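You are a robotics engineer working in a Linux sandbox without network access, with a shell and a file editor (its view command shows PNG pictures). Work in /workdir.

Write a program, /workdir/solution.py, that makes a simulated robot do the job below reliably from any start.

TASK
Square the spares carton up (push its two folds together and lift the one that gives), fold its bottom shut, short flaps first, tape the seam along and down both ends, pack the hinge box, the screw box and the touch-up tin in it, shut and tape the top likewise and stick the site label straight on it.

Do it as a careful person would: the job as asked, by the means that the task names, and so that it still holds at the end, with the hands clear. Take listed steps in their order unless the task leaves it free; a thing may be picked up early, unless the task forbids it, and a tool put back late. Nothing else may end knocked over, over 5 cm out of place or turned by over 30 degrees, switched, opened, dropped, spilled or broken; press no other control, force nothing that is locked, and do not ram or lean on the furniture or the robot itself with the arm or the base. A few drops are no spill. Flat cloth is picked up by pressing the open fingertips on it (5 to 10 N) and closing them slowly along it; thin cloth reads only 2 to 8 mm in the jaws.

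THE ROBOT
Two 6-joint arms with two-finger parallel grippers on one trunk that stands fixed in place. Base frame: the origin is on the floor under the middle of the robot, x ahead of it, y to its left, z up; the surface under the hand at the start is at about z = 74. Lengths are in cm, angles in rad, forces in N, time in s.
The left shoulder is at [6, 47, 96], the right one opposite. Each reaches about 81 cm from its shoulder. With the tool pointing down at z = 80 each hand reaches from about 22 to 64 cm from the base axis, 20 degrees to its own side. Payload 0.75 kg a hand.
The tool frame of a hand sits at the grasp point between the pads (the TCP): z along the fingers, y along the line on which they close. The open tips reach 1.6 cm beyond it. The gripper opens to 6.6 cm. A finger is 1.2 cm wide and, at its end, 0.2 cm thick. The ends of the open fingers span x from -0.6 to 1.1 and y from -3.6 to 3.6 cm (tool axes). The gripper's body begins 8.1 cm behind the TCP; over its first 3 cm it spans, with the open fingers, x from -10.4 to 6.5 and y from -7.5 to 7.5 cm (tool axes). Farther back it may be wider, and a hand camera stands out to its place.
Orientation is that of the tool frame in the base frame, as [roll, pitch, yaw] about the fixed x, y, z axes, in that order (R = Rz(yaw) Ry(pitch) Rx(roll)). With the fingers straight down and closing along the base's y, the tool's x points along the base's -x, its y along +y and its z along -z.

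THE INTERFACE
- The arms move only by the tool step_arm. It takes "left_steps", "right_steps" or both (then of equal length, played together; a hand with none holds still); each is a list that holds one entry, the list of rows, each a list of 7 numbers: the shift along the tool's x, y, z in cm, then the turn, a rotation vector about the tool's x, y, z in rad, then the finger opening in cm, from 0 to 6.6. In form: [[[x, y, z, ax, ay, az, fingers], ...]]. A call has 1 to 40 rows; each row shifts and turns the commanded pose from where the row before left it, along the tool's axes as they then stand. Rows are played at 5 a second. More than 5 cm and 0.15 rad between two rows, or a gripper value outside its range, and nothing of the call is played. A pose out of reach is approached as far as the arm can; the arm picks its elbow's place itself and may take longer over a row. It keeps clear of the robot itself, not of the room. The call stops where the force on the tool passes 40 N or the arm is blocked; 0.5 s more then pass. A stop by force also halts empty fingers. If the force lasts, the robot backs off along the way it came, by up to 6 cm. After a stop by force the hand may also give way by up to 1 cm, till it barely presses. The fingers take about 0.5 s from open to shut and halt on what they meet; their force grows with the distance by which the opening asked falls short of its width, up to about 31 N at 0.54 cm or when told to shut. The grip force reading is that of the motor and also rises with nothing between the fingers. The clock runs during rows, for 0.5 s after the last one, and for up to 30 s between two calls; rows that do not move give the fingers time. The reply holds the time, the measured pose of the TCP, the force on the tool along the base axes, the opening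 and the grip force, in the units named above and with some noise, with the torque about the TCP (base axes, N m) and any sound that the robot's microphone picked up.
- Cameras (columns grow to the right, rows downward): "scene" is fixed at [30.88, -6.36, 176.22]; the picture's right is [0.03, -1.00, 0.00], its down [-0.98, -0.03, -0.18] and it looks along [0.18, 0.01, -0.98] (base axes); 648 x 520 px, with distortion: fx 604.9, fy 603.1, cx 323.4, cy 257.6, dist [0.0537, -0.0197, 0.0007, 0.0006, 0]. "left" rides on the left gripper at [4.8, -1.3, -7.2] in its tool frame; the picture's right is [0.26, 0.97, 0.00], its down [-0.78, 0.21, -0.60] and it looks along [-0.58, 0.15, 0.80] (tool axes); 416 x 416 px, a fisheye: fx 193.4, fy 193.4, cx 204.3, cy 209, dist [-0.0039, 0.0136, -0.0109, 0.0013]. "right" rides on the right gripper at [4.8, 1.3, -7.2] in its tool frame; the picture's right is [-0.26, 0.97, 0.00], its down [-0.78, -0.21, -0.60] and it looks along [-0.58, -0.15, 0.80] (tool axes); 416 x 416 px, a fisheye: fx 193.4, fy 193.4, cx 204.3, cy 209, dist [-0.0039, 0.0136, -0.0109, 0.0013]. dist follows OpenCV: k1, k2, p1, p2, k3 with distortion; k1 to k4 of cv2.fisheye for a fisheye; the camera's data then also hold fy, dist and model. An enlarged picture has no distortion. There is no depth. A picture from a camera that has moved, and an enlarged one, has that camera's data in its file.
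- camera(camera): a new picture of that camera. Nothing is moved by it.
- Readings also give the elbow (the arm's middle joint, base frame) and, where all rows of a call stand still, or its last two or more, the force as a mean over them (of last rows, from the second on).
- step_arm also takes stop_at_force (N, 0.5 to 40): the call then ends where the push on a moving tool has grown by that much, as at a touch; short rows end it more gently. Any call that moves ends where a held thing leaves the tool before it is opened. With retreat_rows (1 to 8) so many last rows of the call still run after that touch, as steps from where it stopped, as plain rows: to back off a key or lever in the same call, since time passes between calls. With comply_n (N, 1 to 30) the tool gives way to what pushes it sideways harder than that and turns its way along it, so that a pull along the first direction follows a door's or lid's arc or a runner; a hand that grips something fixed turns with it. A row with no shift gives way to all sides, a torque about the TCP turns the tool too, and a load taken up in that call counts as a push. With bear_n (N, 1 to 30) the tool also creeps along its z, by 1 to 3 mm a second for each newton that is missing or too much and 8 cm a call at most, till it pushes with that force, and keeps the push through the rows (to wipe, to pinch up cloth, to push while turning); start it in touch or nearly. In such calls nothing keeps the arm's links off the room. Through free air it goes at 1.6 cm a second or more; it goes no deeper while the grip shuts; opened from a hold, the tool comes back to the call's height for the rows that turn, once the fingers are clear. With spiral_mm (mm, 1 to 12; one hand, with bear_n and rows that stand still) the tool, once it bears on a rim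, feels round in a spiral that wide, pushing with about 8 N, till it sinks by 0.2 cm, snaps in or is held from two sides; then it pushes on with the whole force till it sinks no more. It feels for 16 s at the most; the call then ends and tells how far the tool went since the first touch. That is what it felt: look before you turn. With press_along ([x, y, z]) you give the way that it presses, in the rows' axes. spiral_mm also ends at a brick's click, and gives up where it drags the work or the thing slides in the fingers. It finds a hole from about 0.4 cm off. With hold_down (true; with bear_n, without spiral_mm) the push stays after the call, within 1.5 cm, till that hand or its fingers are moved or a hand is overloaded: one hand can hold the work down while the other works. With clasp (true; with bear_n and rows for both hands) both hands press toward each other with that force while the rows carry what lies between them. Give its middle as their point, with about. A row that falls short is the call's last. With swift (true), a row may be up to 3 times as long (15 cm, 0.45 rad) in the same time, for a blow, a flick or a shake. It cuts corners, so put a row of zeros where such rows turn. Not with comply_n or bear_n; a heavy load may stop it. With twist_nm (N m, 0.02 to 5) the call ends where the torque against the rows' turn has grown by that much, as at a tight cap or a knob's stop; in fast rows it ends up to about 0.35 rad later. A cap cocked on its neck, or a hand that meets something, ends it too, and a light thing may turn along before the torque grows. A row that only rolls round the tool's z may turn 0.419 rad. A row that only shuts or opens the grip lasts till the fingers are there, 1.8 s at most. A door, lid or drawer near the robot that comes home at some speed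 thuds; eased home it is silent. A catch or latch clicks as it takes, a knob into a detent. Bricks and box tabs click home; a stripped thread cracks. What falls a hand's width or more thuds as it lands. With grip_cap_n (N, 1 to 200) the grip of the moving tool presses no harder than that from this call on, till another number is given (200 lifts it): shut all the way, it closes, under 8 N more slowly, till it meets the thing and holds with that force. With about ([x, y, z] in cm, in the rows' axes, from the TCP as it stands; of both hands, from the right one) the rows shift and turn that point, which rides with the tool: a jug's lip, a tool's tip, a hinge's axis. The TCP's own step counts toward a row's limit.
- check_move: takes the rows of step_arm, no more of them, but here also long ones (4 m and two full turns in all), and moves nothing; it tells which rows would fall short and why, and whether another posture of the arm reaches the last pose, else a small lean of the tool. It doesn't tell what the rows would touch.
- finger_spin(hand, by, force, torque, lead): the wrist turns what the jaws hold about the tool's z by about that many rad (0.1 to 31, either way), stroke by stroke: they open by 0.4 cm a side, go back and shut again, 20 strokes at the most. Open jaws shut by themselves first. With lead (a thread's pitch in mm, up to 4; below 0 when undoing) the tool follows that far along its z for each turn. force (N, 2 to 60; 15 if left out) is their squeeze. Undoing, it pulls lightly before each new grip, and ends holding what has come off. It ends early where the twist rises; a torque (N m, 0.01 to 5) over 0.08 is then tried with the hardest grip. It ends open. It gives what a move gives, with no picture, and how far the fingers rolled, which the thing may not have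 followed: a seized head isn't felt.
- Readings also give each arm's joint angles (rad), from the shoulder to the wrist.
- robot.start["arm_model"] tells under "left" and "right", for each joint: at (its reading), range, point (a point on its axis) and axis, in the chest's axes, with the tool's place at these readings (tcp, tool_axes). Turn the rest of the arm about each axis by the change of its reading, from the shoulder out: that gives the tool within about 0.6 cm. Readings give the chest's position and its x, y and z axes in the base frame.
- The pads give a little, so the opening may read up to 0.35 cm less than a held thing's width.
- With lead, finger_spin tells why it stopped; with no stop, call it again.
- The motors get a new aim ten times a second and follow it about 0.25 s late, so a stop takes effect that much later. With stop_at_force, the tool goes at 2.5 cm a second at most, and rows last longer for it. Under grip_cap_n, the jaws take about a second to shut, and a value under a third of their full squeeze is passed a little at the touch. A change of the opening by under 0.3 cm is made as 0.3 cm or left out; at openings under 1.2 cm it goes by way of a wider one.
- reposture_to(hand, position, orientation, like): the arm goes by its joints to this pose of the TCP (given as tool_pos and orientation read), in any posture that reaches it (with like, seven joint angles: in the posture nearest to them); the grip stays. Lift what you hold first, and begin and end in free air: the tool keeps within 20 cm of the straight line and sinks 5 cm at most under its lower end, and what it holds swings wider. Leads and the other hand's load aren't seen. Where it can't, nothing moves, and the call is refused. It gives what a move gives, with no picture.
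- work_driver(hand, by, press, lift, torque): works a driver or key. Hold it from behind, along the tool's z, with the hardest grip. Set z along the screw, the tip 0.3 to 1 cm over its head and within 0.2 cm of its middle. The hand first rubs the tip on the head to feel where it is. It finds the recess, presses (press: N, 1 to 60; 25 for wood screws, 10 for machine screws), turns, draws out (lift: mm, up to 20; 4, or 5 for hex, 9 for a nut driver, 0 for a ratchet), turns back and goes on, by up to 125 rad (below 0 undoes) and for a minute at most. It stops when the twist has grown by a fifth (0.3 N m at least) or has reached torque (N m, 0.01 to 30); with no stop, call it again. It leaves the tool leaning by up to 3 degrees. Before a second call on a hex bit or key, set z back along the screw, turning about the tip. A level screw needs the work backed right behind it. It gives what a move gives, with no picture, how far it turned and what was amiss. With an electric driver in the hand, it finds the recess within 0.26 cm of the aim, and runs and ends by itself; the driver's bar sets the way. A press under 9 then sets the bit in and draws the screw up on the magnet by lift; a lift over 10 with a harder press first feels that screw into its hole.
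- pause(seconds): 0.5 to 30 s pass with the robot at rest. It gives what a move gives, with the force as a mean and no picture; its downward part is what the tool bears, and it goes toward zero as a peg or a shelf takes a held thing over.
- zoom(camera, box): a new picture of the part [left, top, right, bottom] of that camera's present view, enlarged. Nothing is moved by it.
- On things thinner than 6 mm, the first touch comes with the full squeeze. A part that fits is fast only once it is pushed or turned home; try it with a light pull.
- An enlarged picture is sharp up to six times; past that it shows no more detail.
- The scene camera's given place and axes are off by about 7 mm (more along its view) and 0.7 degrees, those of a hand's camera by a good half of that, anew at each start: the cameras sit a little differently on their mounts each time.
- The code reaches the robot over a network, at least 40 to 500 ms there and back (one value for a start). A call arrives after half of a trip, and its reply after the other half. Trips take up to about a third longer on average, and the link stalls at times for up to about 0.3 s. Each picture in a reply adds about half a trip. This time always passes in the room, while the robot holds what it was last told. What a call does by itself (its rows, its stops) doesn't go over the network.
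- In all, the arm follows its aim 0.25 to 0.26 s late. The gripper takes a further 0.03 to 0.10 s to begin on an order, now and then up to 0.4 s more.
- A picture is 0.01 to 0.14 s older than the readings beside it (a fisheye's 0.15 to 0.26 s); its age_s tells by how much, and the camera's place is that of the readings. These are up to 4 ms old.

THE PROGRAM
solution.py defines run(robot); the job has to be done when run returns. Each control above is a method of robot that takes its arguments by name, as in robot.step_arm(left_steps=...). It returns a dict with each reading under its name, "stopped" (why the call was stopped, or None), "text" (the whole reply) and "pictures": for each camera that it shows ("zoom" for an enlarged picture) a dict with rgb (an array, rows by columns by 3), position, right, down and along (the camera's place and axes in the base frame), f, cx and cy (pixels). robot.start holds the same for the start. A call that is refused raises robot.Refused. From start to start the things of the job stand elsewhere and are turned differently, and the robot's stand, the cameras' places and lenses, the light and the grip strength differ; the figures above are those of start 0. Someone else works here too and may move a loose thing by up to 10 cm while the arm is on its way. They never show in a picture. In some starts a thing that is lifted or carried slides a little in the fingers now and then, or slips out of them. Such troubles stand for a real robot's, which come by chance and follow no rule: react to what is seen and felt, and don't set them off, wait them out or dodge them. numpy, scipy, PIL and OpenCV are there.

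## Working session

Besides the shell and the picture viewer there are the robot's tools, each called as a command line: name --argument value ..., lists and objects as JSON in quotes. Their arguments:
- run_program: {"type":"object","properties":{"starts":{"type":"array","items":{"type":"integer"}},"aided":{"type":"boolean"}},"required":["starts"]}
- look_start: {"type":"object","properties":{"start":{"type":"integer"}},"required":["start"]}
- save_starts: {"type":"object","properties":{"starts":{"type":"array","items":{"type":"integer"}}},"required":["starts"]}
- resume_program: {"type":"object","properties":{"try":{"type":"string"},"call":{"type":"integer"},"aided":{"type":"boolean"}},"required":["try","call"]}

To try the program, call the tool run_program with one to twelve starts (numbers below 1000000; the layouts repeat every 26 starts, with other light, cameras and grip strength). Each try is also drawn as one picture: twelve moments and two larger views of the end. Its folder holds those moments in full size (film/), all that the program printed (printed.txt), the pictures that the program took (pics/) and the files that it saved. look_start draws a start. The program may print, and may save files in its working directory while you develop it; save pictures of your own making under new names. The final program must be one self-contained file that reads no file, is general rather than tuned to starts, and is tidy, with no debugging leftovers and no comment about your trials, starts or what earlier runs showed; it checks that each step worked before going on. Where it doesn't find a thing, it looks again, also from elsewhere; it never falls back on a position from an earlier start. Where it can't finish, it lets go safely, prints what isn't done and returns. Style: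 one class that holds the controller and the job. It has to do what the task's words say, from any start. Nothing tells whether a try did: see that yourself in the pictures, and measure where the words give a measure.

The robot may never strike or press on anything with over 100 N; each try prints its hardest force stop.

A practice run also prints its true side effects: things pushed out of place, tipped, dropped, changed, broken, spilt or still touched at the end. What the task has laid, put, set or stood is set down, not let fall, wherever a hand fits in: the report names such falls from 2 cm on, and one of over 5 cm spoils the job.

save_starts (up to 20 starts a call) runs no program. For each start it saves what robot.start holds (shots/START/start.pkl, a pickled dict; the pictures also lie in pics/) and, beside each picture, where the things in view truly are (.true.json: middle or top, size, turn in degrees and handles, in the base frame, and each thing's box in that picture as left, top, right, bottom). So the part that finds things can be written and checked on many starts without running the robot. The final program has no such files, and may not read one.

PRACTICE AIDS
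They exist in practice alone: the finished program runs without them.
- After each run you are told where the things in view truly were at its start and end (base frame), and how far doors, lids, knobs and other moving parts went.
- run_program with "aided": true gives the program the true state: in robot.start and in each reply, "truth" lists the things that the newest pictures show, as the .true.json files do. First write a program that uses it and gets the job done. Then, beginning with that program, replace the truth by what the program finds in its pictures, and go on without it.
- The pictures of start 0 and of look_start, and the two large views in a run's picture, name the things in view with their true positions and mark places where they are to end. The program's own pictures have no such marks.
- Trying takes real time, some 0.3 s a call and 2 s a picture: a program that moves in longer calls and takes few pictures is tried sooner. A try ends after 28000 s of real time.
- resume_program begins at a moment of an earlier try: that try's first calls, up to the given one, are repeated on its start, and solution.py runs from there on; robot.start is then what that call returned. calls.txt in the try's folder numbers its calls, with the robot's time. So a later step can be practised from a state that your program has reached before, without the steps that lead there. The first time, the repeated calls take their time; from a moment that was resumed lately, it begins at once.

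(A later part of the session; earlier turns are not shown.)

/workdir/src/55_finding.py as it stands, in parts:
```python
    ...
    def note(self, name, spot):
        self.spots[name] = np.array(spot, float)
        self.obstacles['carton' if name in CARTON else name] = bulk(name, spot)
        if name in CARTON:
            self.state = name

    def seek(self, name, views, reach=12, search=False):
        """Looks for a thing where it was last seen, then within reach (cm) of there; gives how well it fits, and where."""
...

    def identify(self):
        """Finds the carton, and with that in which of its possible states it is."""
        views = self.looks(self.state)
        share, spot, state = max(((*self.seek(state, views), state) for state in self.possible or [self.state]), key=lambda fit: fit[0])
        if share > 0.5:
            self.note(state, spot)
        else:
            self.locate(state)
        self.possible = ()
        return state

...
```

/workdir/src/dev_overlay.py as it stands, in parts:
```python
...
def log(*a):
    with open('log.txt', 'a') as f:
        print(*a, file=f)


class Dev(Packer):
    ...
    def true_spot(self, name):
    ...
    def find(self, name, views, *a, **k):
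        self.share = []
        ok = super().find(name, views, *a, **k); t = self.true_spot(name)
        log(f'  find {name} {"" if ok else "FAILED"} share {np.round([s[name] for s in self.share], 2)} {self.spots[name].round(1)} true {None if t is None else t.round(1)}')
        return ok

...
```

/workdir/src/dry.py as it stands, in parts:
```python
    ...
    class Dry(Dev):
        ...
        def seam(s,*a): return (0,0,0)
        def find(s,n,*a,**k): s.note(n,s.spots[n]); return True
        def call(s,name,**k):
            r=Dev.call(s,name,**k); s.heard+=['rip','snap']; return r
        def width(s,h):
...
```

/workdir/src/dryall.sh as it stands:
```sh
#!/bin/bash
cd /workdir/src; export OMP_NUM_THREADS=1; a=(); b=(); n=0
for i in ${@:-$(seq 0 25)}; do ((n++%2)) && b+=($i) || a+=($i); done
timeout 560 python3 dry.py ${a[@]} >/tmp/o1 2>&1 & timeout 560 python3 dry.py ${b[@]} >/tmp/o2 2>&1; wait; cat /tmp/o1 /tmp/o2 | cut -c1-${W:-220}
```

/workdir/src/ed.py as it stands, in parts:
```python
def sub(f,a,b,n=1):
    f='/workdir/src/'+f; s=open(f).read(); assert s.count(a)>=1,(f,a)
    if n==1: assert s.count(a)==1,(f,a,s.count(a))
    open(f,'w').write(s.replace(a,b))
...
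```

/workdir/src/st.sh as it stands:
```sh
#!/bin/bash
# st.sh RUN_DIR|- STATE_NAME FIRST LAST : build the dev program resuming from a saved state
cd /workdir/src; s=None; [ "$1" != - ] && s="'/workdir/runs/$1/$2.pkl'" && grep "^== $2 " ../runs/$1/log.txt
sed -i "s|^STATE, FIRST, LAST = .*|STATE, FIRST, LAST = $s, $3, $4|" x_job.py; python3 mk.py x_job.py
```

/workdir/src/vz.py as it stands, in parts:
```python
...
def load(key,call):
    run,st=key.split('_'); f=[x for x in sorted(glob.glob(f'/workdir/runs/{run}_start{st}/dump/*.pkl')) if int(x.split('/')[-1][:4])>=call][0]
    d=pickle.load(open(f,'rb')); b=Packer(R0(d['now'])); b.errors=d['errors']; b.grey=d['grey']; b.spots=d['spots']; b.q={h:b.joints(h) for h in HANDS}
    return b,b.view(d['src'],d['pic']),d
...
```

```bash
cd /workdir/src; cat dev_overlay.py vz.py ev.py; cd ..; cat sum.sh c.sh tl.sh
```

```text
# ================================================================ development overlay
import os, pickle, sys, time
np.set_printoptions(precision=2, suppress=True, linewidth=220)


def log(*a):
    with open('log.txt', 'a') as f:
        print(*a, file=f)


class Dev(Packer):
    TRACE = ()
    share = []

    def __init__(self, robot, state=None):
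        self.calls, self.things, self.stage = 0, {}, ''
        if state:
            self.robot = robot
            self.__dict__.update(pickle.load(open(state, 'rb'))); self.errors['known'] = np.zeros(6); self.heard = []
            self.load = {h: NO_LOAD if not len(l['balls']) else l if l['weight'] else LABEL_LOAD for h, l in self.load.items()}
            self.__dict__.setdefault('planned', {}); self.__dict__.setdefault('rest', dict.fromkeys(HANDS, REST)); self.obstacles.update(STAND)
            self.latest = []; self.__dict__.setdefault('in_hand', None); self.__dict__.setdefault('state', [n for n in CARTON if n in self.spots][-1])
        else:
            super().__init__(robot)
            self.truths(robot.start)
        self.number = -1

    def save(self, name):
        d = {k: v for k, v in self.__dict__.items() if k not in ('robot', 'script', 'latest')}
        d['now'] = {k: v for k, v in self.now.items() if k != 'pictures'}
        pickle.dump(d, open(name + '.pkl', 'wb'))
        log(f'== {name} call {self.calls} t {self.now["time"]:.0f}')

    def truths(self, r):
        for t in r.get('truth', []):
            self.things[t['name'].replace('spares carton ', '')] = dict(t, call=self.calls)

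    def where(self):
        f, out = sys._getframe(2), []
        while f:
            if f.f_code.co_name not in ('call', 'move', 'travel', 'grip', 'relax', 'where', 'run', 'look', 'looks', '<listcomp>', 'wrapped', 'play', 'approach', 'withdraw', '<module>', '<lambda>') and 'solution' in f.f_code.co_filename:
                out.append(f'{f.f_code.co_name}:{f.f_lineno}')
            f = f.f_back
        return out[0] if out else ''

    def call(self, name, **k):
        self.calls += 1
        r = super().call(name, **k)
        self.truths(r)
        if name in ('camera', 'zoom'):
            for cam, p in r['pictures'].items():
                os.makedirs('dump', exist_ok=True)
                pickle.dump(dict(pic=p, src=k['camera'], now={a: v for a, v in self.now.items() if a != 'pictures'}, things=self.things, errors=self.errors,
                                 grey=self.grey, spots=self.spots, where=self.where(), calls=self.calls), open(f'dump/{self.calls:04d}_{k["camera"]}.pkl', 'wb'))
        else:
            extra = [l for l in r['text'].split('\n') if l and not l.startswith(('left_', 'right_', 'time', 'chest', 'left joints', 'right joints', 'stops so far'))]
            if extra:
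                log('  NOTE', self.calls, ' | '.join(extra)[:230])
        return r

    def play(self, script, first=0, last=None):
        w = self.why(script)
        if w and w != self.__dict__.get('script'): log('  tight', self.where(), w)
        self.script = w
        super().play(script, first, last)

    def report(self, e):
        import traceback
        log('TROUBLE', e, [(t.name, t.lineno) for t in traceback.extract_tb(e.__traceback__) if t.name not in ('attempt', 'move', 'play')])
        self.call('camera', camera='scene'); self.angles()
        self.mishaps = self.__dict__.get('mishaps', []) + [(self.number, str(e)[:30])]
        if self.mishaps.count(self.mishaps[-1]) > 2: log('FAILED repeatedly'); raise KeyboardInterrupt

    def confirm(self, colour, points, complaint):
        maps, weights = self.overhead(self.latest, np.array([points]), [colour])
        log('  confirm', colour, ''.join('-' if w < .3 else str(min(9, int(m * 10))) for m, w in zip(maps[colour][0], weights.sum(axis=0)[0])))
        super().confirm(colour, points, complaint)

    def seam(self, view, rim):
        r = super().seam(view, rim); log('  seam', view['camera'], np.round(r, 2)); return r

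    def label_error(self, name, place, views):
        self.share = []
        try: e = super().label_error(name, place, views)
        finally: log('  label shares', np.round([s[name] for s in self.share], 2))
        t, c = self.things.get('site label'), self.things.get('inside')
        log('  label', name, e.round(1), 'true yaw', t and c and round(wrap(t['yaw'] + 90 - c['yaw'], 180), 1))
        return e

    def attempt(self, step, hands=HANDS, tries=4):
        name = '_'.join([step.func.__name__, step.args[0].split()[0]]) if hasattr(step, 'func') else step.__name__
        if hands != HANDS:
            self.save(f'{self.number}t')
            return super().attempt(step, hands, tries)
        self.number += 1
        if self.number < FIRST: return
        if self.number >= LAST: raise KeyboardInterrupt
        log(f'#### {self.number} {name} t={self.now["time"]:.0f} cpu={time.process_time():.0f}')
        try: super().attempt(step, hands, tries)
        except RuntimeError as e:
            self.report(e); log('FAILED', name); raise
        self.angles(); self.save(str(self.number + 1))
        if name == 'plan': log(self.edges, self.stations)
        if name == 'shut' and PEEK: self.peek(self.state)

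    def why(b, script, lim=0.6):
        out = {}
        def put(k, v):
            if v < lim: out[k] = min(out.get(k, 9), round(float(v), 1))
        post, _, _ = b.trace(script)
        for h in HANDS:
            q = None; jaw = b.jaw[h]; load = b.load[h]
            for n, st in enumerate(script):
                jaw = st.get('jaws', {}).get(h, jaw); ps = st.get(h, [])
                for T in [ps] if isinstance(ps, np.ndarray) else ps:
                    load = st.get('load', load); T = inv(footing(h, b.errors[h])) @ T
                    if st.get('free') or q is None:
                        q = post[n] if st.get('free') else b.q[h]; sg = np.sign(q[4])
                    q, r = ik_near(h, T, q); put(f'{h[0]}{n}reach', r + .3); put(f'{h[0]}{n}strength', strength(h, q, load['weight'])); m = q - b.errors[h][:6]; d = np.minimum(m - LIMITS[:, 0], LIMITS[:, 1] - m)
                    put(f'{h[0]}{n}j{d.argmin()+1}', 25 * d.min()); put(f'{h[0]}{n}sing', 4.3 * min(sg * q[4], sg * m[4]))
                    B = b.balls(h, q, jaw, load)
                    for o in FIXED:
                        if o in b.obstacles and not (o == 'gun' and any('load' in s and s['load']['weight'] > 3 for s in script)) and not (o == 'label' and any(s.get('load') is LABEL_LOAD for s in script)): g = gaps(B, b.obstacles[o]); put(f'{h[0]}{n}{o}#{g.argmin()}', g.min() + lim)
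        for n, st in enumerate(script):
            if 'passes' in st:
                for o in (*FIXED, *GOODS):
                    if o in b.obstacles: put(f'c{n}{o}', gap(np.column_stack([st['passes'], 0 * st['passes'][:, 0]]), b.obstacles[o]) + lim)
            if 'rests' in st: put(f'rest{n}', st['rests'][:, 0].min() - b.edges[0] + 3.5 + lim)
        return ' '.join(f'{k}={v if k[-1] in "hg" or k[-2] == "j" else round(v - lim, 1)}' for k, v in out.items())

    def move(self, left=None, right=None, **k):
        try:
            super().move(left, right, **k)
        finally:
            out = [f'[{self.calls}] {self.where()}']
            for h, g in zip(HANDS, (left, right)):
                if g is not None or h in (k.get('jaws') or {}) or h in (k.get('push') or {}):
                    M = self.tool(h)
                    out.append(f"{h[0].upper()} p{M[:3, 3].round(1)} e{(M[:3, 3] - self.aim(h)[:3, 3]).round(1)} F{np.round(self.now[h + '_force'])} w{self.width(h)}")
            if self.load['right']['weight'] > 3 and right is not None:
                st = 'upright' if 'upright' in self.spots else 'inverted'; K = inv(placed(self.spots[st], RIM[st]))
                G = K @ self.tool('right') @ inv(self.grip_on_gun)
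                out.append(f"roller {app(G, ROLLER).round(1)} aim {app(K @ self.aim('right') @ inv(self.grip_on_gun), ROLLER).round(1)} s{math.degrees(math.atan2(-G[2, 0], -G[0, 0])):.0f}")
            log(*out)
        if self.where().split(':')[0] in self.TRACE:
            self.snap()

    def true_spot(self, name):
        T = self.things
        if name in RIM and 'inside' in T:
            t = T['inside']; f = 'bottom' if name == 'inverted' else 'top'
            return np.array([*t['top'][:2], self.spots[name][2] + wrap(t['yaw'] - self.spots[name][2], 180), T['left wall']['now']]
                            + [T.get(f'{w} {f} flap', {}).get('now', np.nan) for w in ('left', 'right', 'front', 'back')])
        k, dy = {'flat': ('spares carton', 90), 'lying': ('spares carton', 90), 'hinge box': ('hinge box', 0), 'screw box': ('screw box', 90), 'tin': ('touch-up tin', 0),
                 'gun': ('red tape gun', 0), 'label': ('site label', 90)}.get(name, (None, 0))
        if k in T:
            return np.array([*T[k]['centre'][:2], wrap(T[k]['yaw'] + dy)] + ([T['left wall']['now']] if name == 'lying' else []), float)

    def fit(self, views, spots, reaches, calibrate=False):
        r = super().fit(views, spots, reaches, calibrate)
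        if not isinstance(self.share, list): self.share = []
        self.share.append(r[1])
        return r

    def find(self, name, views, *a, **k):
        self.share = []
        ok = super().find(name, views, *a, **k); t = self.true_spot(name)
        log(f'  find {name} {"" if ok else "FAILED"} share {np.round([s[name] for s in self.share], 2)} {self.spots[name].round(1)} true {None if t is None else t.round(1)}')
        return ok

    def stage_(self, name, *a):
        log(f'#### {name} {a} t={self.now["time"]:.0f} cpu={time.process_time():.0f}')
        getattr(self, name)(*a)
        self.angles(); self.save('_'.join([name, *[x.split()[0] for x in a if isinstance(x, str)]]))

    def snap(self, size=56):
        p = self.robot.start['pictures']['scene'] if 'scene0' not in self.__dict__ else self.scene0
        t = self.things['inside']['top']
        d = np.array([t[0], t[1], 86]) - p['position']; z = d @ p['along']
        u, v, r = p['cx'] + p['f'] * (d @ p['right']) / z, p['cy'] + p['f'] * (d @ p['down']) / z, size / 2 * p['f'] / z
        self.call('zoom', camera='scene', box=[int(b) for b in (max(0, u - r * 1.24), max(0, v - r), min(647, u + r * 1.24), min(519, v + r))])
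        self.angles()

    def angles(self):
        ab = lambda n: ''.join(w[0] for w in n.split())
        new = {n: t for n, t in self.things.items() if t['call'] == self.calls}
        s = ' '.join(f"{ab(n)}={t['now']:.0f}" for n, t in sorted(new.items(), key=lambda x: x[0].split()[::-1]) if 'now' in t)
        for n, t in new.items():
            if n in ('spares carton', 'inside'):
                s += f" | {n[:6]} {t.get('centre', t.get('top'))} y{t.get('yaw')} t{t.get('tilt')}"
        log('       T', s)


    def check_grip(self):
        self.share = []
        super().check_grip(); G = inv(self.grip_on_gun @ inv(gun_grip()))
        log('  slip', np.round([s['slip'] for s in self.share], 2), 'roller', app(G, ROLLER) - ROLLER, 'swing', round(math.degrees(math.atan2(G[0, 2], G[0, 0])), 1))
        if 'red tape gun' in self.things: self.gun_truth()

    def gun_truth(self):
        g = self.things['red tape gun']; G = inv(self.tool('right') @ inv(self.grip_on_gun))
        a, h = app(G, np.add(g['centre'], [.45, .45, 0])), app(G, np.add(g['handles'][0], [.45, .45, 0]))
        log(f"  gun in hand (age {self.calls - g['call']}): centre {(a - [0, 0, 2.9]).round(1)} handle {(h - [-9.3, -1.7, 2.9]).round(1)} pivot {math.degrees(math.atan2((h - a)[2], (a - h)[0])):.1f}")

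    def peek(self, state):
        K = placed(self.spots[state], RIM[state])
        for hand, T in (('left', pose(app(K, [23, -3, 6]), Rz(-35) @ DOWN)), ('right', pose(app(K, [-23, 3, 5]), Ry(-35) @ Rz(150) @ DOWN))):
            try: self.travel(hand, T, 6.6); self.look(hand); self.withdraw(hand)
            except RuntimeError as e: log('peek', e)
import sys,glob,pickle,os,time
os.chdir('/workdir/src')
sys.path.insert(0,'/workdir/src')
exec(''.join(open(f).read() for f in sorted(glob.glob('[1-8]*.py'))))
np.set_printoptions(precision=2, suppress=True, linewidth=220)
STARTS=[31,45,47,49,37,38,42,32,35,28,46,41]
def dumps(s,run='059'): return [pickle.load(open(f,'rb')) for f in sorted(glob.glob(f'/workdir/runs/{run}_start{s}/dump/*.pkl'))]
def show(ims,cols,name='/tmp/a.png'):
    H=max(i.shape[0] for i in ims); W=max(i.shape[1] for i in ims)
    ims=[i if i.ndim==3 else np.dstack([i]*3) for i in ims]
    ims=[np.pad(np.clip(i,0,255).astype(np.uint8),((0,H-i.shape[0]+2),(0,W-i.shape[1]+2),(0,0))) for i in ims]
    while len(ims)%cols: ims.append(ims[0]*0)
    cv2.imwrite(name,np.vstack([np.hstack(ims[i:i+cols]) for i in range(0,len(ims),cols)])[...,::-1])
class R0:
    def __init__(s,now): s.start=now
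def setup(ds):
    b=Packer(R0(ds[0]['now'])); vs=[]
    for d in ds:
        b.now=d['now']; vs.append(b.view(d['src'],d['pic']))
    return b,vs
def truths(things):
    o={}
    for n,k,dy in (('flat','spares carton',90),('hinge box','hinge box',0),('screw box','screw box',90),('tin','touch-up tin',0),('gun','red tape gun',0),('label','site label',90)):
        if k in things: t=things[k]; o[n]=np.array([*t['centre'][:2],wrap(t['yaw']+dy)],float)
    return o
def draw(b,v,spots,reach=0.4,scale=1,crop=None):
    im=cv2.resize(v['picture']['rgb'],None,fx=scale,fy=scale,interpolation=cv2.INTER_CUBIC); eye=b.eye(v)
    for n,s in spots.items():
        parts=shape(n,s); i,l,f,nn,c=outline(v,eye,parts,reach)
        if len(i):
            for p,q in zip(project(v['picture'],eye,placed_points(parts,i,l)),f):
                cv2.circle(im,tuple(int(round(a)) for a in (q+.5)*scale-.5),0 if scale<2 else 1,(255,0,255),-1); cv2.circle(im,tuple(int(round(a)) for a in (p+.5)*scale-.5),0 if scale<2 else 1,(0,255,0),-1)
    return im
def load(key,call):
    run,st=key.split('_'); f=[x for x in sorted(glob.glob(f'/workdir/runs/{run}_start{st}/dump/*.pkl')) if int(x.split('/')[-1][:4])>=call][0]
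    d=pickle.load(open(f,'rb')); b=Packer(R0(d['now'])); b.errors=d['errors']; b.grey=d['grey']; b.spots=d['spots']; b.q={h:b.joints(h) for h in HANDS}
    return b,b.view(d['src'],d['pic']),d
def true_carton(d,name,near):
    T=d['things']; t=T['inside']; f='bottom' if name=='inverted' else 'top'; c=T['left wall']['now']
    return np.array([*t['top'][:2], near+wrap(t['yaw']-near,180), c if name=='inverted' else 180-c]+[T.get(f'{w} {f} flap',{}).get('now',0) for w in ('left','right','front','back')])
def state(key,name):
    run,st=key.split('_'); b=Packer.__new__(Packer); b.__dict__.update(pickle.load(open(f'/workdir/runs/{run}_start{st}/{name}.pkl','rb'))); return b
"""offline check of carton fits on all dumps of the given runs"""
exec(open('/workdir/src/vz.py').read())
rng=np.random.default_rng(0)
for dirn in sys.argv[1:]:
  for r in sorted(glob.glob(f'/workdir/runs/{dirn}*')):
    key=os.path.basename(r).replace('start',''); rows=[]; last=None
    for f in sorted(glob.glob(r+'/dump/*scene.pkl')):
        c=int(f.split('/')[-1][:4])
        if c<90 or c>420: continue
        d=pickle.load(open(f,'rb')); t=d['things'].get('inside')
        if not t or t['call']!=c: continue
        name={92:'inverted',75:'upright'}.get(round(t['top'][2]))
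        if name not in d['spots']: continue
        b,v,d=load(key,c); t=true_carton(d,name,d['spots'][name][2])
        sig=(name,tuple((t/3).round()),d['where'].split(':')[0])
        if sig==last or 'check_grip' in d['where'] or 'report' in d['where']: continue
        last=sig; g=t.copy(); g[:3]+=rng.normal(0,[.7,.7,2.5]); g[3]=90; g[4:]=np.where(t[4:]>89,90,t[4:].round(-1))
        s,sh=b.fit([v],{name:g},(2,1.2,.7,.4,.3)); rows.append([c,*(s[name]-t)[:4],sh[name],t[6]>89])
    R=np.array(rows); m=np.median(R[:,1:4],axis=0); E=R[:,1:5]-np.r_[m,0]
    print(key,len(R),'gauge',m,'rms',np.sqrt((E**2).mean(0)),'share min/med',R[:,5].min().round(2),np.median(R[:,5]).round(2),'bad',[(int(x[0]),*e.round(1).tolist(),int(x[6])) for x,e in zip(R,E) if (abs(e)>[.5,.5,1.8,4]).any()])
#!/bin/bash
# sum.sh RUN [pattern] : troubles per start
for d in /workdir/runs/$1_start*; do echo "=== $(basename $d) $(grep -c . $d/log.txt) lines, $(grep '^####' $d/log.txt | tail -1)"
awk '/^####/{st=$2" "$3} /TROUBLE|FAILED/{print NR": ["st"] "$0}' $d/log.txt | sed -e "s/(the readings are from after the stop); the commanded pose is now the measured one//" -e "s/a move ended early: //" -e "s/the force on the tool passed its limit at//" -e "s/[()']//g" -e "s/TROUBLE//" | cut -c1-${W:-190} | head -${N:-8}; done
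#!/bin/bash
# c.sh RUN_START FROM,TO [width]: compact log
sed -n $2p /workdir/runs/${1/_/_start}/log.txt | sed -e 's/  */ /g' -e 's/\[ /[/g' -e 's/\.\([] ]\)/\1/g' -e 's/ \]/]/g' -e 's/:[0-9]* / /' | cut -c1-${3:-170}; echo
#!/bin/bash
# tl.sh RUN_DIR FROM,TO : compact tape log
sed -n $2p /workdir/runs/$1/log.txt | sed -e 's/  */ /g' -e 's/\[ /[/g' -e 's/ *NOTE [0-9]* .*heard:/   heard/' -e 's/ e\[[^]]*\]//' -e 's/:[0-9]* R p\[[^]]*\]//' -e 's/\.\([] ]\)/\1/g' -e 's/ roller//' | awk '/^ *heard/{h=$0; next} {print $0 h; h=""}' | grep -v "^ T" | cut -c1-150
```

```bash
cd /workdir/src; cat ed.py; cat > /tmp/e.py <<'EOF'
from ed import *
sub('dry.py', "        def find(s,n,*a,**k): s.note(n,s.spots[n]); return True\n", "        def find(s,n,*a,**k): s.note(n,s.spots[n]); return True\n        def seek(s,n,*a,**k): return (1 if n==s.state else 0), s.spots[n]\n")
sub('dev_overlay.py', "    def stage_(self, name, *a):", '''    def identify(self):
        self.share = []
        state = super().identify(); t = self.true_spot(state)
        log('  identify', state, [(k, round(v, 2)) for s in self.share for k, v in s.items()], self.spots[state].round(1), 'true', None if t is None else t.round(1))
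        return state

    def stage_(self, name, *a):''')
sub('dev_overlay.py', "self.latest = []; self.__dict__.setdefault('in_hand', None)", "self.latest = []; self.__dict__.setdefault('possible', ()); self.__dict__.setdefault('in_hand', None)")
sub('dev_overlay.py', "log(f'#### {self.number} {name} t={self.now[\"time\"]:.0f} cpu={time.process_time():.0f}')", "import resource; log(f'#### {self.number} {name} t={self.now[\"time\"]:.0f} cpu={time.process_time():.0f} mem={resource.getrusage(resource.RUSAGE_SELF).ru_maxrss // 1024}')")
EOF
PYTHONPATH=. python3 /tmp/e.py; ./st.sh - - 0 99; time ./dryall.sh
```

```text
def sub(f,a,b,n=1):
    f='/workdir/src/'+f; s=open(f).read(); assert s.count(a)>=1,(f,a)
    if n==1: assert s.count(a)==1,(f,a,s.count(a))
    open(f,'w').write(s.replace(a,b))
def swap(f,start,end,new):
    """replace from the text start up to (not including) the text end"""
    f='/workdir/src/'+f; s=open(f).read(); i=s.index(start); j=s.index(end,i+1) if end else len(s); open(f,'w').write(s[:i]+new+s[j:])
0 833 s cpu 23
2 814 s cpu 27 
    tight stand_up:1821 r2plate#18=-0.1
4 811 s cpu 23 
    tight turn_over:1867 l0label#10=0.0
6 847 s cpu 25
8 811 s cpu 29 
    tight bring_flat:1757 c7leaflet=-0.4 
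    tight lever:1770 r3gun#15=0.0 
    tight transform:1797 c5label=-0.7 
    tight stand_up:1821 l2plate#18=-0.1 r2plate#18=-0.4 
    tight turn_over:1867 l0label#10=-0.2 l2label#10=-0.1
10 797 s cpu 26 
    tight stand_up:1821 r2plate#18=-0.1 
    tight turn_over:1867 l0label#9=-0.3 l2label#10=-0.2
12 813 s cpu 21
14 806 s cpu 23 
    tight turn_over:1867 l0label#9=-0.3 l2label#10=-0.2
16 812 s cpu 28 
    tight bring_flat:1757 c2leaflet=-0.3 
    tight lever:1770 r3gun#15=-0.8 r5gun#15=-0.2 r6gun#15=-0.4 
    tight turn_over:1867 l2label#10=-0.2
18 820 s cpu 20
20 818 s cpu 23
22 808 s cpu 24 
    tight stand_up:1821 r2plate#18=-0.2 
    tight turn_over:1867 r1gun#15=-0.8
24 798 s cpu 18
1 797 s cpu 23 
    tight turn_over:1867 r1gun#15=-0.5
3 793 s cpu 22 
    tight turn_over:1867 l0label#10=-0.1
5 861 s cpu 32 
    tight turn_over:1867 l0label#10=-0.2 l2label#10=-0.2
7 805 s cpu 26 
    tight turn_over:1867 l0label#9=-0.3 l2label#10=-0.2
9 157 s cpu 21 
    tight bring_flat:1757 c3leaflet=-1.2 
    tight lever:1770 c6leaflet=-1.2 
    tight transform:1797 c5label=-0.7 c5leaflet=-0.4 
    TROUBLE the right hand cannot reach [ 44. -24.  82.] [('stand_up', 1821), ('transform', 1797), ('rows', 1070), ('posture', 1056)] 
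    FAILED repeatedly
11 856 s cpu 26 
    tight tape:1910 r26plate#24=-0.1
13 779 s cpu 18
15 829 s cpu 18
17 785 s cpu 22 
    tight lever:1770 r3gun#15=-0.4 r6gun#15=-0.1
19 842 s cpu 28 
    tight lever:1770 r3gun#15=-0.8 r5gun#15=-0.2 r6gun#15=-0.4 
    tight transform:1797 c5label=-0.7 
    tight stand_up:1821 l2plate#18=-0.1
21 819 s cpu 20 
    tight turn_over:1867 l0label#10=-0.1 l2label#10=-0.2
23 133 s cpu 13 
    tight transform:1797 c5label=-0.7 
    tight stand_up:1821 r2j6=0.4 
    TROUBLE the work is out of reach [('stand_up', 1821), ('approach', 1568)] 
    FAILED repeatedly
25 827 s cpu 21 
    tight turn_over:1867 l0label#10=-0.2
real	5m10.447s
user	9m52.292s
sys	0m1.698s
```

```bash
cd /workdir/src; cat pl.py; for i in 9 23; do grep -v "^\[" /tmp/dry/$i/log.txt | head -24 | cut -c1-420; done; python3 -c "
import pickle,numpy as np
np.set_printoptions(precision=1,suppress=True,linewidth=200)
L=pickle.load(open('/workdir/layouts.pkl','rb'))
for i in range(26): print(i,{k:np.round(v) for k,v in L[i][0].items() if k in ('flat','label','gun','leaflet')},np.round(L[i][1]))" | sed -e 's/array//g' -e 's/[][()]//g' -e 's/\.,//g' -e 's/  */ /g'
```

```text
exec(open('/workdir/src/vz.py').read())
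LAY=pickle.load(open('/workdir/layouts.pkl','rb'))
def bench(i):
    b=Packer(R0(pickle.load(open(f'/workdir/shots/{i}/start.pkl','rb')))); sp,(f,l)=LAY[i]
    f=20.7 if i in (16,19) else 35.7 if i in (12,13,24) else 30.7 if i in (0,20,25) else 25.7
    if i==1: l=48
    b.edges=(f,l); b.spots=dict(sp)
    for n,s in sp.items(): b.obstacles[n]=bulk(n,s)
    return b
def why(b,script,names=FIXED,lim=1.5):
    out={}
    def put(k,v):
        if v<lim: out[k]=min(out.get(k,9),round(float(v),1))
    post,_,_=b.trace(script)
    for h in HANDS:
        q=None; jaw=b.jaw[h]; load=b.load[h]
        for n,st in enumerate(script):
            jaw=st.get('jaws',{}).get(h,jaw); ps=st.get(h,[])
            for T in [ps] if isinstance(ps,np.ndarray) else ps:
                load=st.get('load',load); T=inv(footing(h,b.errors[h]))@T
                if st.get('free') or q is None:
                    q=post[n] if norm(b.place(h,post[n])[:3,3]-(footing(h,b.errors[h])@T)[:3,3])<2 else ik(h,T)[0]
                    sg=np.sign(q[4])
                q,r=ik_near(h,T,q); put(f'{h[0]}{n}reach',r+.3); put(f'{h[0]}{n}strength',strength(h,q,load['weight'])); m=q-b.errors[h][:6]; d=np.minimum(m-LIMITS[:,0],LIMITS[:,1]-m)
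                put(f'{h[0]}{n}j{d.argmin()+1}',25*d.min()); put(f'{h[0]}{n}sing',np.interp(sg*q[4],(-2, 0.07, 0.14, 0.27, 2), (-40, 0.6, 0.8, 2, 40)))
                B=b.balls(h,q,jaw,load)
                for o in names:
                    if o in b.obstacles: g=gaps(B,b.obstacles[o]); put(f'{h[0]}{n}{o}#{g.argmin()}',g.min())
    for n,st in enumerate(script):
        if 'passes' in st:
            for o in names:
                if o in b.obstacles: put(f'c{n}{o}',gap(np.column_stack([st['passes'],0*st['passes'][:,0]]),b.obstacles[o]))
        if 'rests' in st: put(f'rest{n}',st['rests'][:,0].min()-b.edges[0]+3.5)
    return ' '.join(f'{k}={v}' for k,v in out.items())
#### 0 survey t=0 cpu=102 mem=101
       T 
== 1 call 2 t 5
#### 1 plan t=5 cpu=102 mem=101
       T 
== 2 call 2 t 5
(25.7, np.float64(49.75)) {('shut', 'inverted'): array([ 41.71,  -3.61, 146.01]), ('shut', 'upright'): array([ 40.36,  -1.86, 149.21]), 'square': array([47.22, -2.62, 20.94]), ('crease', 'inverted'): array([39.  , -2.  , 90.67, 38.66, -1.54,  3.51]), 'flip': array([ 36.76,  -6.69, 178.11]), ('crease', 'upright'): array([39.09, -0.78, 89.48])}
#### 2 make_room t=5 cpu=117 mem=102
       T 
== 3 call 11 t 22
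#### 3 square_up t=22 cpu=117 mem=102
  tight bring_flat:1757 c3leaflet=-1.2
  tight lever:1770 c6leaflet=-1.2
  tight transform:1797 c5label=-0.7 c5leaflet=-0.4
  identify lying [] [48.5 -5.9 20.9 76. ] true None
       T 
== 4 call 38 t 92
#### 4 stand_up t=92 cpu=119 mem=102
TROUBLE the right hand cannot reach [ 44. -24.  82.] [('stand_up', 1821), ('transform', 1797), ('rows', 1070), ('posture', 1056)]
       T 
  identify lying [] [48.5 -5.9 20.9 76. ] true None
TROUBLE the right hand cannot reach [ 44. -24.  82.] [('stand_up', 1821), ('transform', 1797), ('rows', 1070), ('posture', 1056)]
       T 
  identify lying [] [48.5 -5.9 20.9 76. ] true None
#### 0 survey t=0 cpu=254 mem=105
       T 
== 1 call 2 t 5
#### 1 plan t=5 cpu=254 mem=105
       T 
== 2 call 2 t 5
(25.7, np.float64(29.25)) {('shut', 'inverted'): array([ 39.43, -11.65, 155.28]), ('shut', 'upright'): array([ 44.86, -12.29, 147.77]), 'square': array([ 43.4 , -18.04,   0.22]), ('crease', 'inverted'): array([38.99, -1.84, 85.75, 36.05, -5.8 ,  2.31]), 'flip': array([ 37.41, -11.12, 174.92]), ('crease', 'upright'): array([36.54, -2.26, 88.6 ])}
#### 2 make_room t=5 cpu=264 mem=105
       T 
== 3 call 29 t 55
#### 3 square_up t=55 cpu=265 mem=105
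  tight transform:1797 c5label=-0.7
  identify lying [] [ 43.4 -21.5   0.2  76. ] true None
       T 
== 4 call 55 t 120
#### 4 stand_up t=120 cpu=266 mem=105
  tight stand_up:1821 r2j6=0.4
TROUBLE the work is out of reach [('stand_up', 1821), ('approach', 1568)]
       T 
  identify lying [] [ 43.4 -21.5   0.2  76. ] true None
TROUBLE the work is out of reach [('stand_up', 1821), ('approach', 1568)]
       T 
  identify lying [] [ 43.4 -21.5   0.2  76. ] true None
TROUBLE the work is out of reach [('stand_up', 1821), ('approach', 1568)]
0 {'label': 60 13 0 'flat': 50 -12 0 'gun': 51 -52 9 'leaflet': 76 -19 0.} 30. 46.
1 {'label': 56 23 0 'flat': 45 -2 0 'gun': 45 -44 9 'leaflet': 69 -11 0.} 24. 30.
2 {'flat': 36 -10 8 'label': 54 22 -6 'gun': 45 -49 27 'leaflet': 65 -14 2.} 25. 48.
3 {'flat': 42 -7 -12 'label': 56 18 -14 'gun': 47 -48 -9 'leaflet': 69 -17 -10.} 26. 50.
4 {'flat': 44 -11 15 'label': 59 15 -7 'gun': 56 -47 9 'leaflet': 75 -4 -8.} 24. 49.
5 {'flat': 37 -19 2 'label': 52 13 3 'gun': 51 -57 21 'leaflet': 63 -13 -2.} 25. 41.
6 {'flat': 39 -19 27 'gun': 42 -60 6 'label': 60 10 0 'leaflet': 69 -27 16.} 25. 49.
7 {'label': 56 13 0 'flat': 48 -14 -9 'gun': 45 -55 9 'leaflet': 70 -22 0.} 24. 43.
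8 {'flat': 45 -9 19 'label': 54 15 -1 'gun': 44 -49 3 'leaflet': 67 -23 -2.} 24. 50.
9 {'flat': 43 -4 -16 'label': 50 23 0 'gun': 41 -44 9 'leaflet': 65 -11 0.} 38. 50.
10 {'label': 56 13 0 'flat': 45 -12 0 'gun': 44 -53 9 'leaflet': 69 -20 0.} 38. 45.
11 {'label': 63 5 35 'flat': 44 -16 -12 'gun': 57 -56 -3 'leaflet': 62 -26 -2.} 26. 42.
12 {'flat': 55 -20 -1 'label': 63 5 -21 'gun': 62 -60 3 'leaflet': 83 -23 -10.} 36. 40.
13 {'flat': 46 -10 14 'label': 61 14 6 'gun': 61 -43 27 'leaflet': 83 -3 -10.} 36. 50.
14 {'flat': 44 -7 -1 'label': 56 13 0 'gun': 45 -54 3 'leaflet': 70 -21 0.} 24. 44.
15 {'gun': 46 -48 31 'label': 62 17 -19 'flat': 47 -8 5 'leaflet': 65 -23 -2.} 38. 44.
16 {'flat': 33 -15 37 'gun': 40 -57 16 'label': 56 10 32 'leaflet': 71 -12 -4.} 38. 45.
17 {'flat': 44 -12 -4 'label': 60 12 -9 'gun': 44 -58 9 'leaflet': 76 -10 8.} 38. 45.
18 {'flat': 41 -12 36 'label': 58 20 -5 'gun': 44 -54 -3 'leaflet': 71 -10 8.} 25. 48.
19 {'gun': 43 -57 0 'label': 52 8 8 'flat': 37 -19 -16 'leaflet': 68 -34 8.} 36. 40.
20 {'label': 60 18 0 'flat': 50 -6 0 'gun': 53 -48 9 'leaflet': 77 -15 2.} 32. 49.
21 {'gun': 46 -58 5 'label': 56 8 0 'flat': 45 -16 0 'leaflet': 71 -26 0.} 25. 40.
22 {'flat': 41 -4 4 'label': 54 27 -13 'gun': 44 -43 3 'leaflet': 75 -2 -2.} 24. 50.
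23 {'label': 56 1 -5 'flat': 52 -27 -36 'gun': 55 -69 9 'leaflet': 76 -26 -4.} 27. 29.
24 {'flat': 46 -7 11 'label': 65 19 0 'gun': 56 -48 -3 'leaflet': 78 -10 -10.} 34. 48.
25 {'label': 57 16 5 'flat': 52 -18 6 'gun': 49 -61 -9 'leaflet': 75 -18 -12.} 30. 41.
```

```bash
cd /workdir/runs; for d in 088_start26 090_* 091_* 092_*; do awk -v d=$d '/fold_longs.*R p.*w[45]\.[0-9]*$/ && !/L p/ {a=$0; getline b; if (b ~ /L p/) print d, prev "\n   " a "\n   " b} {prev=$0}' $d/log.txt; done | sed -e 's/fold_longs:[0-9]* //' -e 's/  */ /g' -e 's/\[ /[/g' -e 's/ p\[[^]]*\]//' -e 's/\.\([] ]\)/\1/g' | paste - - - | cut -c1-220
```

```text
088_start26 [330] R e[-0.1 -0.2 0.2] F[-1 -2 11] w6.17	 [331] R e[0.1 -0 0.9] F[-4 -4 14] w4.55	 [332] L e[0.3 0.1 -0.1] F[-1 4 8] w0.25
090_start53 [153] R e[0.1 -0.1 0 ] F[-0 -0 9] w6.06	 [154] R e[0.3 0.1 0.3] F[-1 0 9] w5.08	 [155] L e[0.4 0.1 0.1] F[-2 8 7] w0.26
090_start58 [192] R e[0.2 -0 0.4] F[-1 1 12] w6.08	 [193] R e[0.3 0.2 0.6] F[0 1 10] w4.92	 [194] L e[0.4 -0 0.2] F[-1 7 5] w0.25
090_start69 [162] R e[0.2 0.2 0.2] F[-0 1 10] w6.12	 [163] R e[0.4 0.4 0.4] F[-1 -1 7] w5.14	 [164] L e[0.3 0.1 0.2] F[-2 8 5] w0.24
090_start69 [333] R e[-0 -0 0.4] F[-2 -1 12] w6.19	 [334] R e[0.3 0.3 1.1] F[3 5 8] w4.44	 [335] L e[0.3 -0.2 0 ] F[-1 6 8] w0.24
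092_start63 [173] R e[0.4 0.1 0.1] F[0 -1 7] w6.1	 [174] R e[0.4 0.3 2.2] F[0 -0 10] w5.42	 [175] L e[1 0.6 1.1] F[-2 15 16] w0.91
092_start69 [185] R e[0.3 -0.1 0.3] F[2 2 7] w6.26	 [186] R e[0.3 0.1 0.3] F[-0 -2 5] w5.46	 [187] L e[0.3 0 0.2] F[-1 4 7] w0.24
092_start69 [382] R e[-0.1 -0.1 0.4] F[-8 -6 8] w6.3	 [383] R e[0.2 0.1 0.8] F[1 1 9] w4.62	 [384] L e[3.1 2.1 1.1] F[-5 21 16] w2.2
092_start69 [423] R e[0.1 0.2 0.4] F[-7 -5 9] w6.23	 [424] R e[0.3 0.4 0.9] F[-1 -2 14] w4.48	 [425] L e[0.4 -0.1 0.2] F[-0 2 8] w0.24
```

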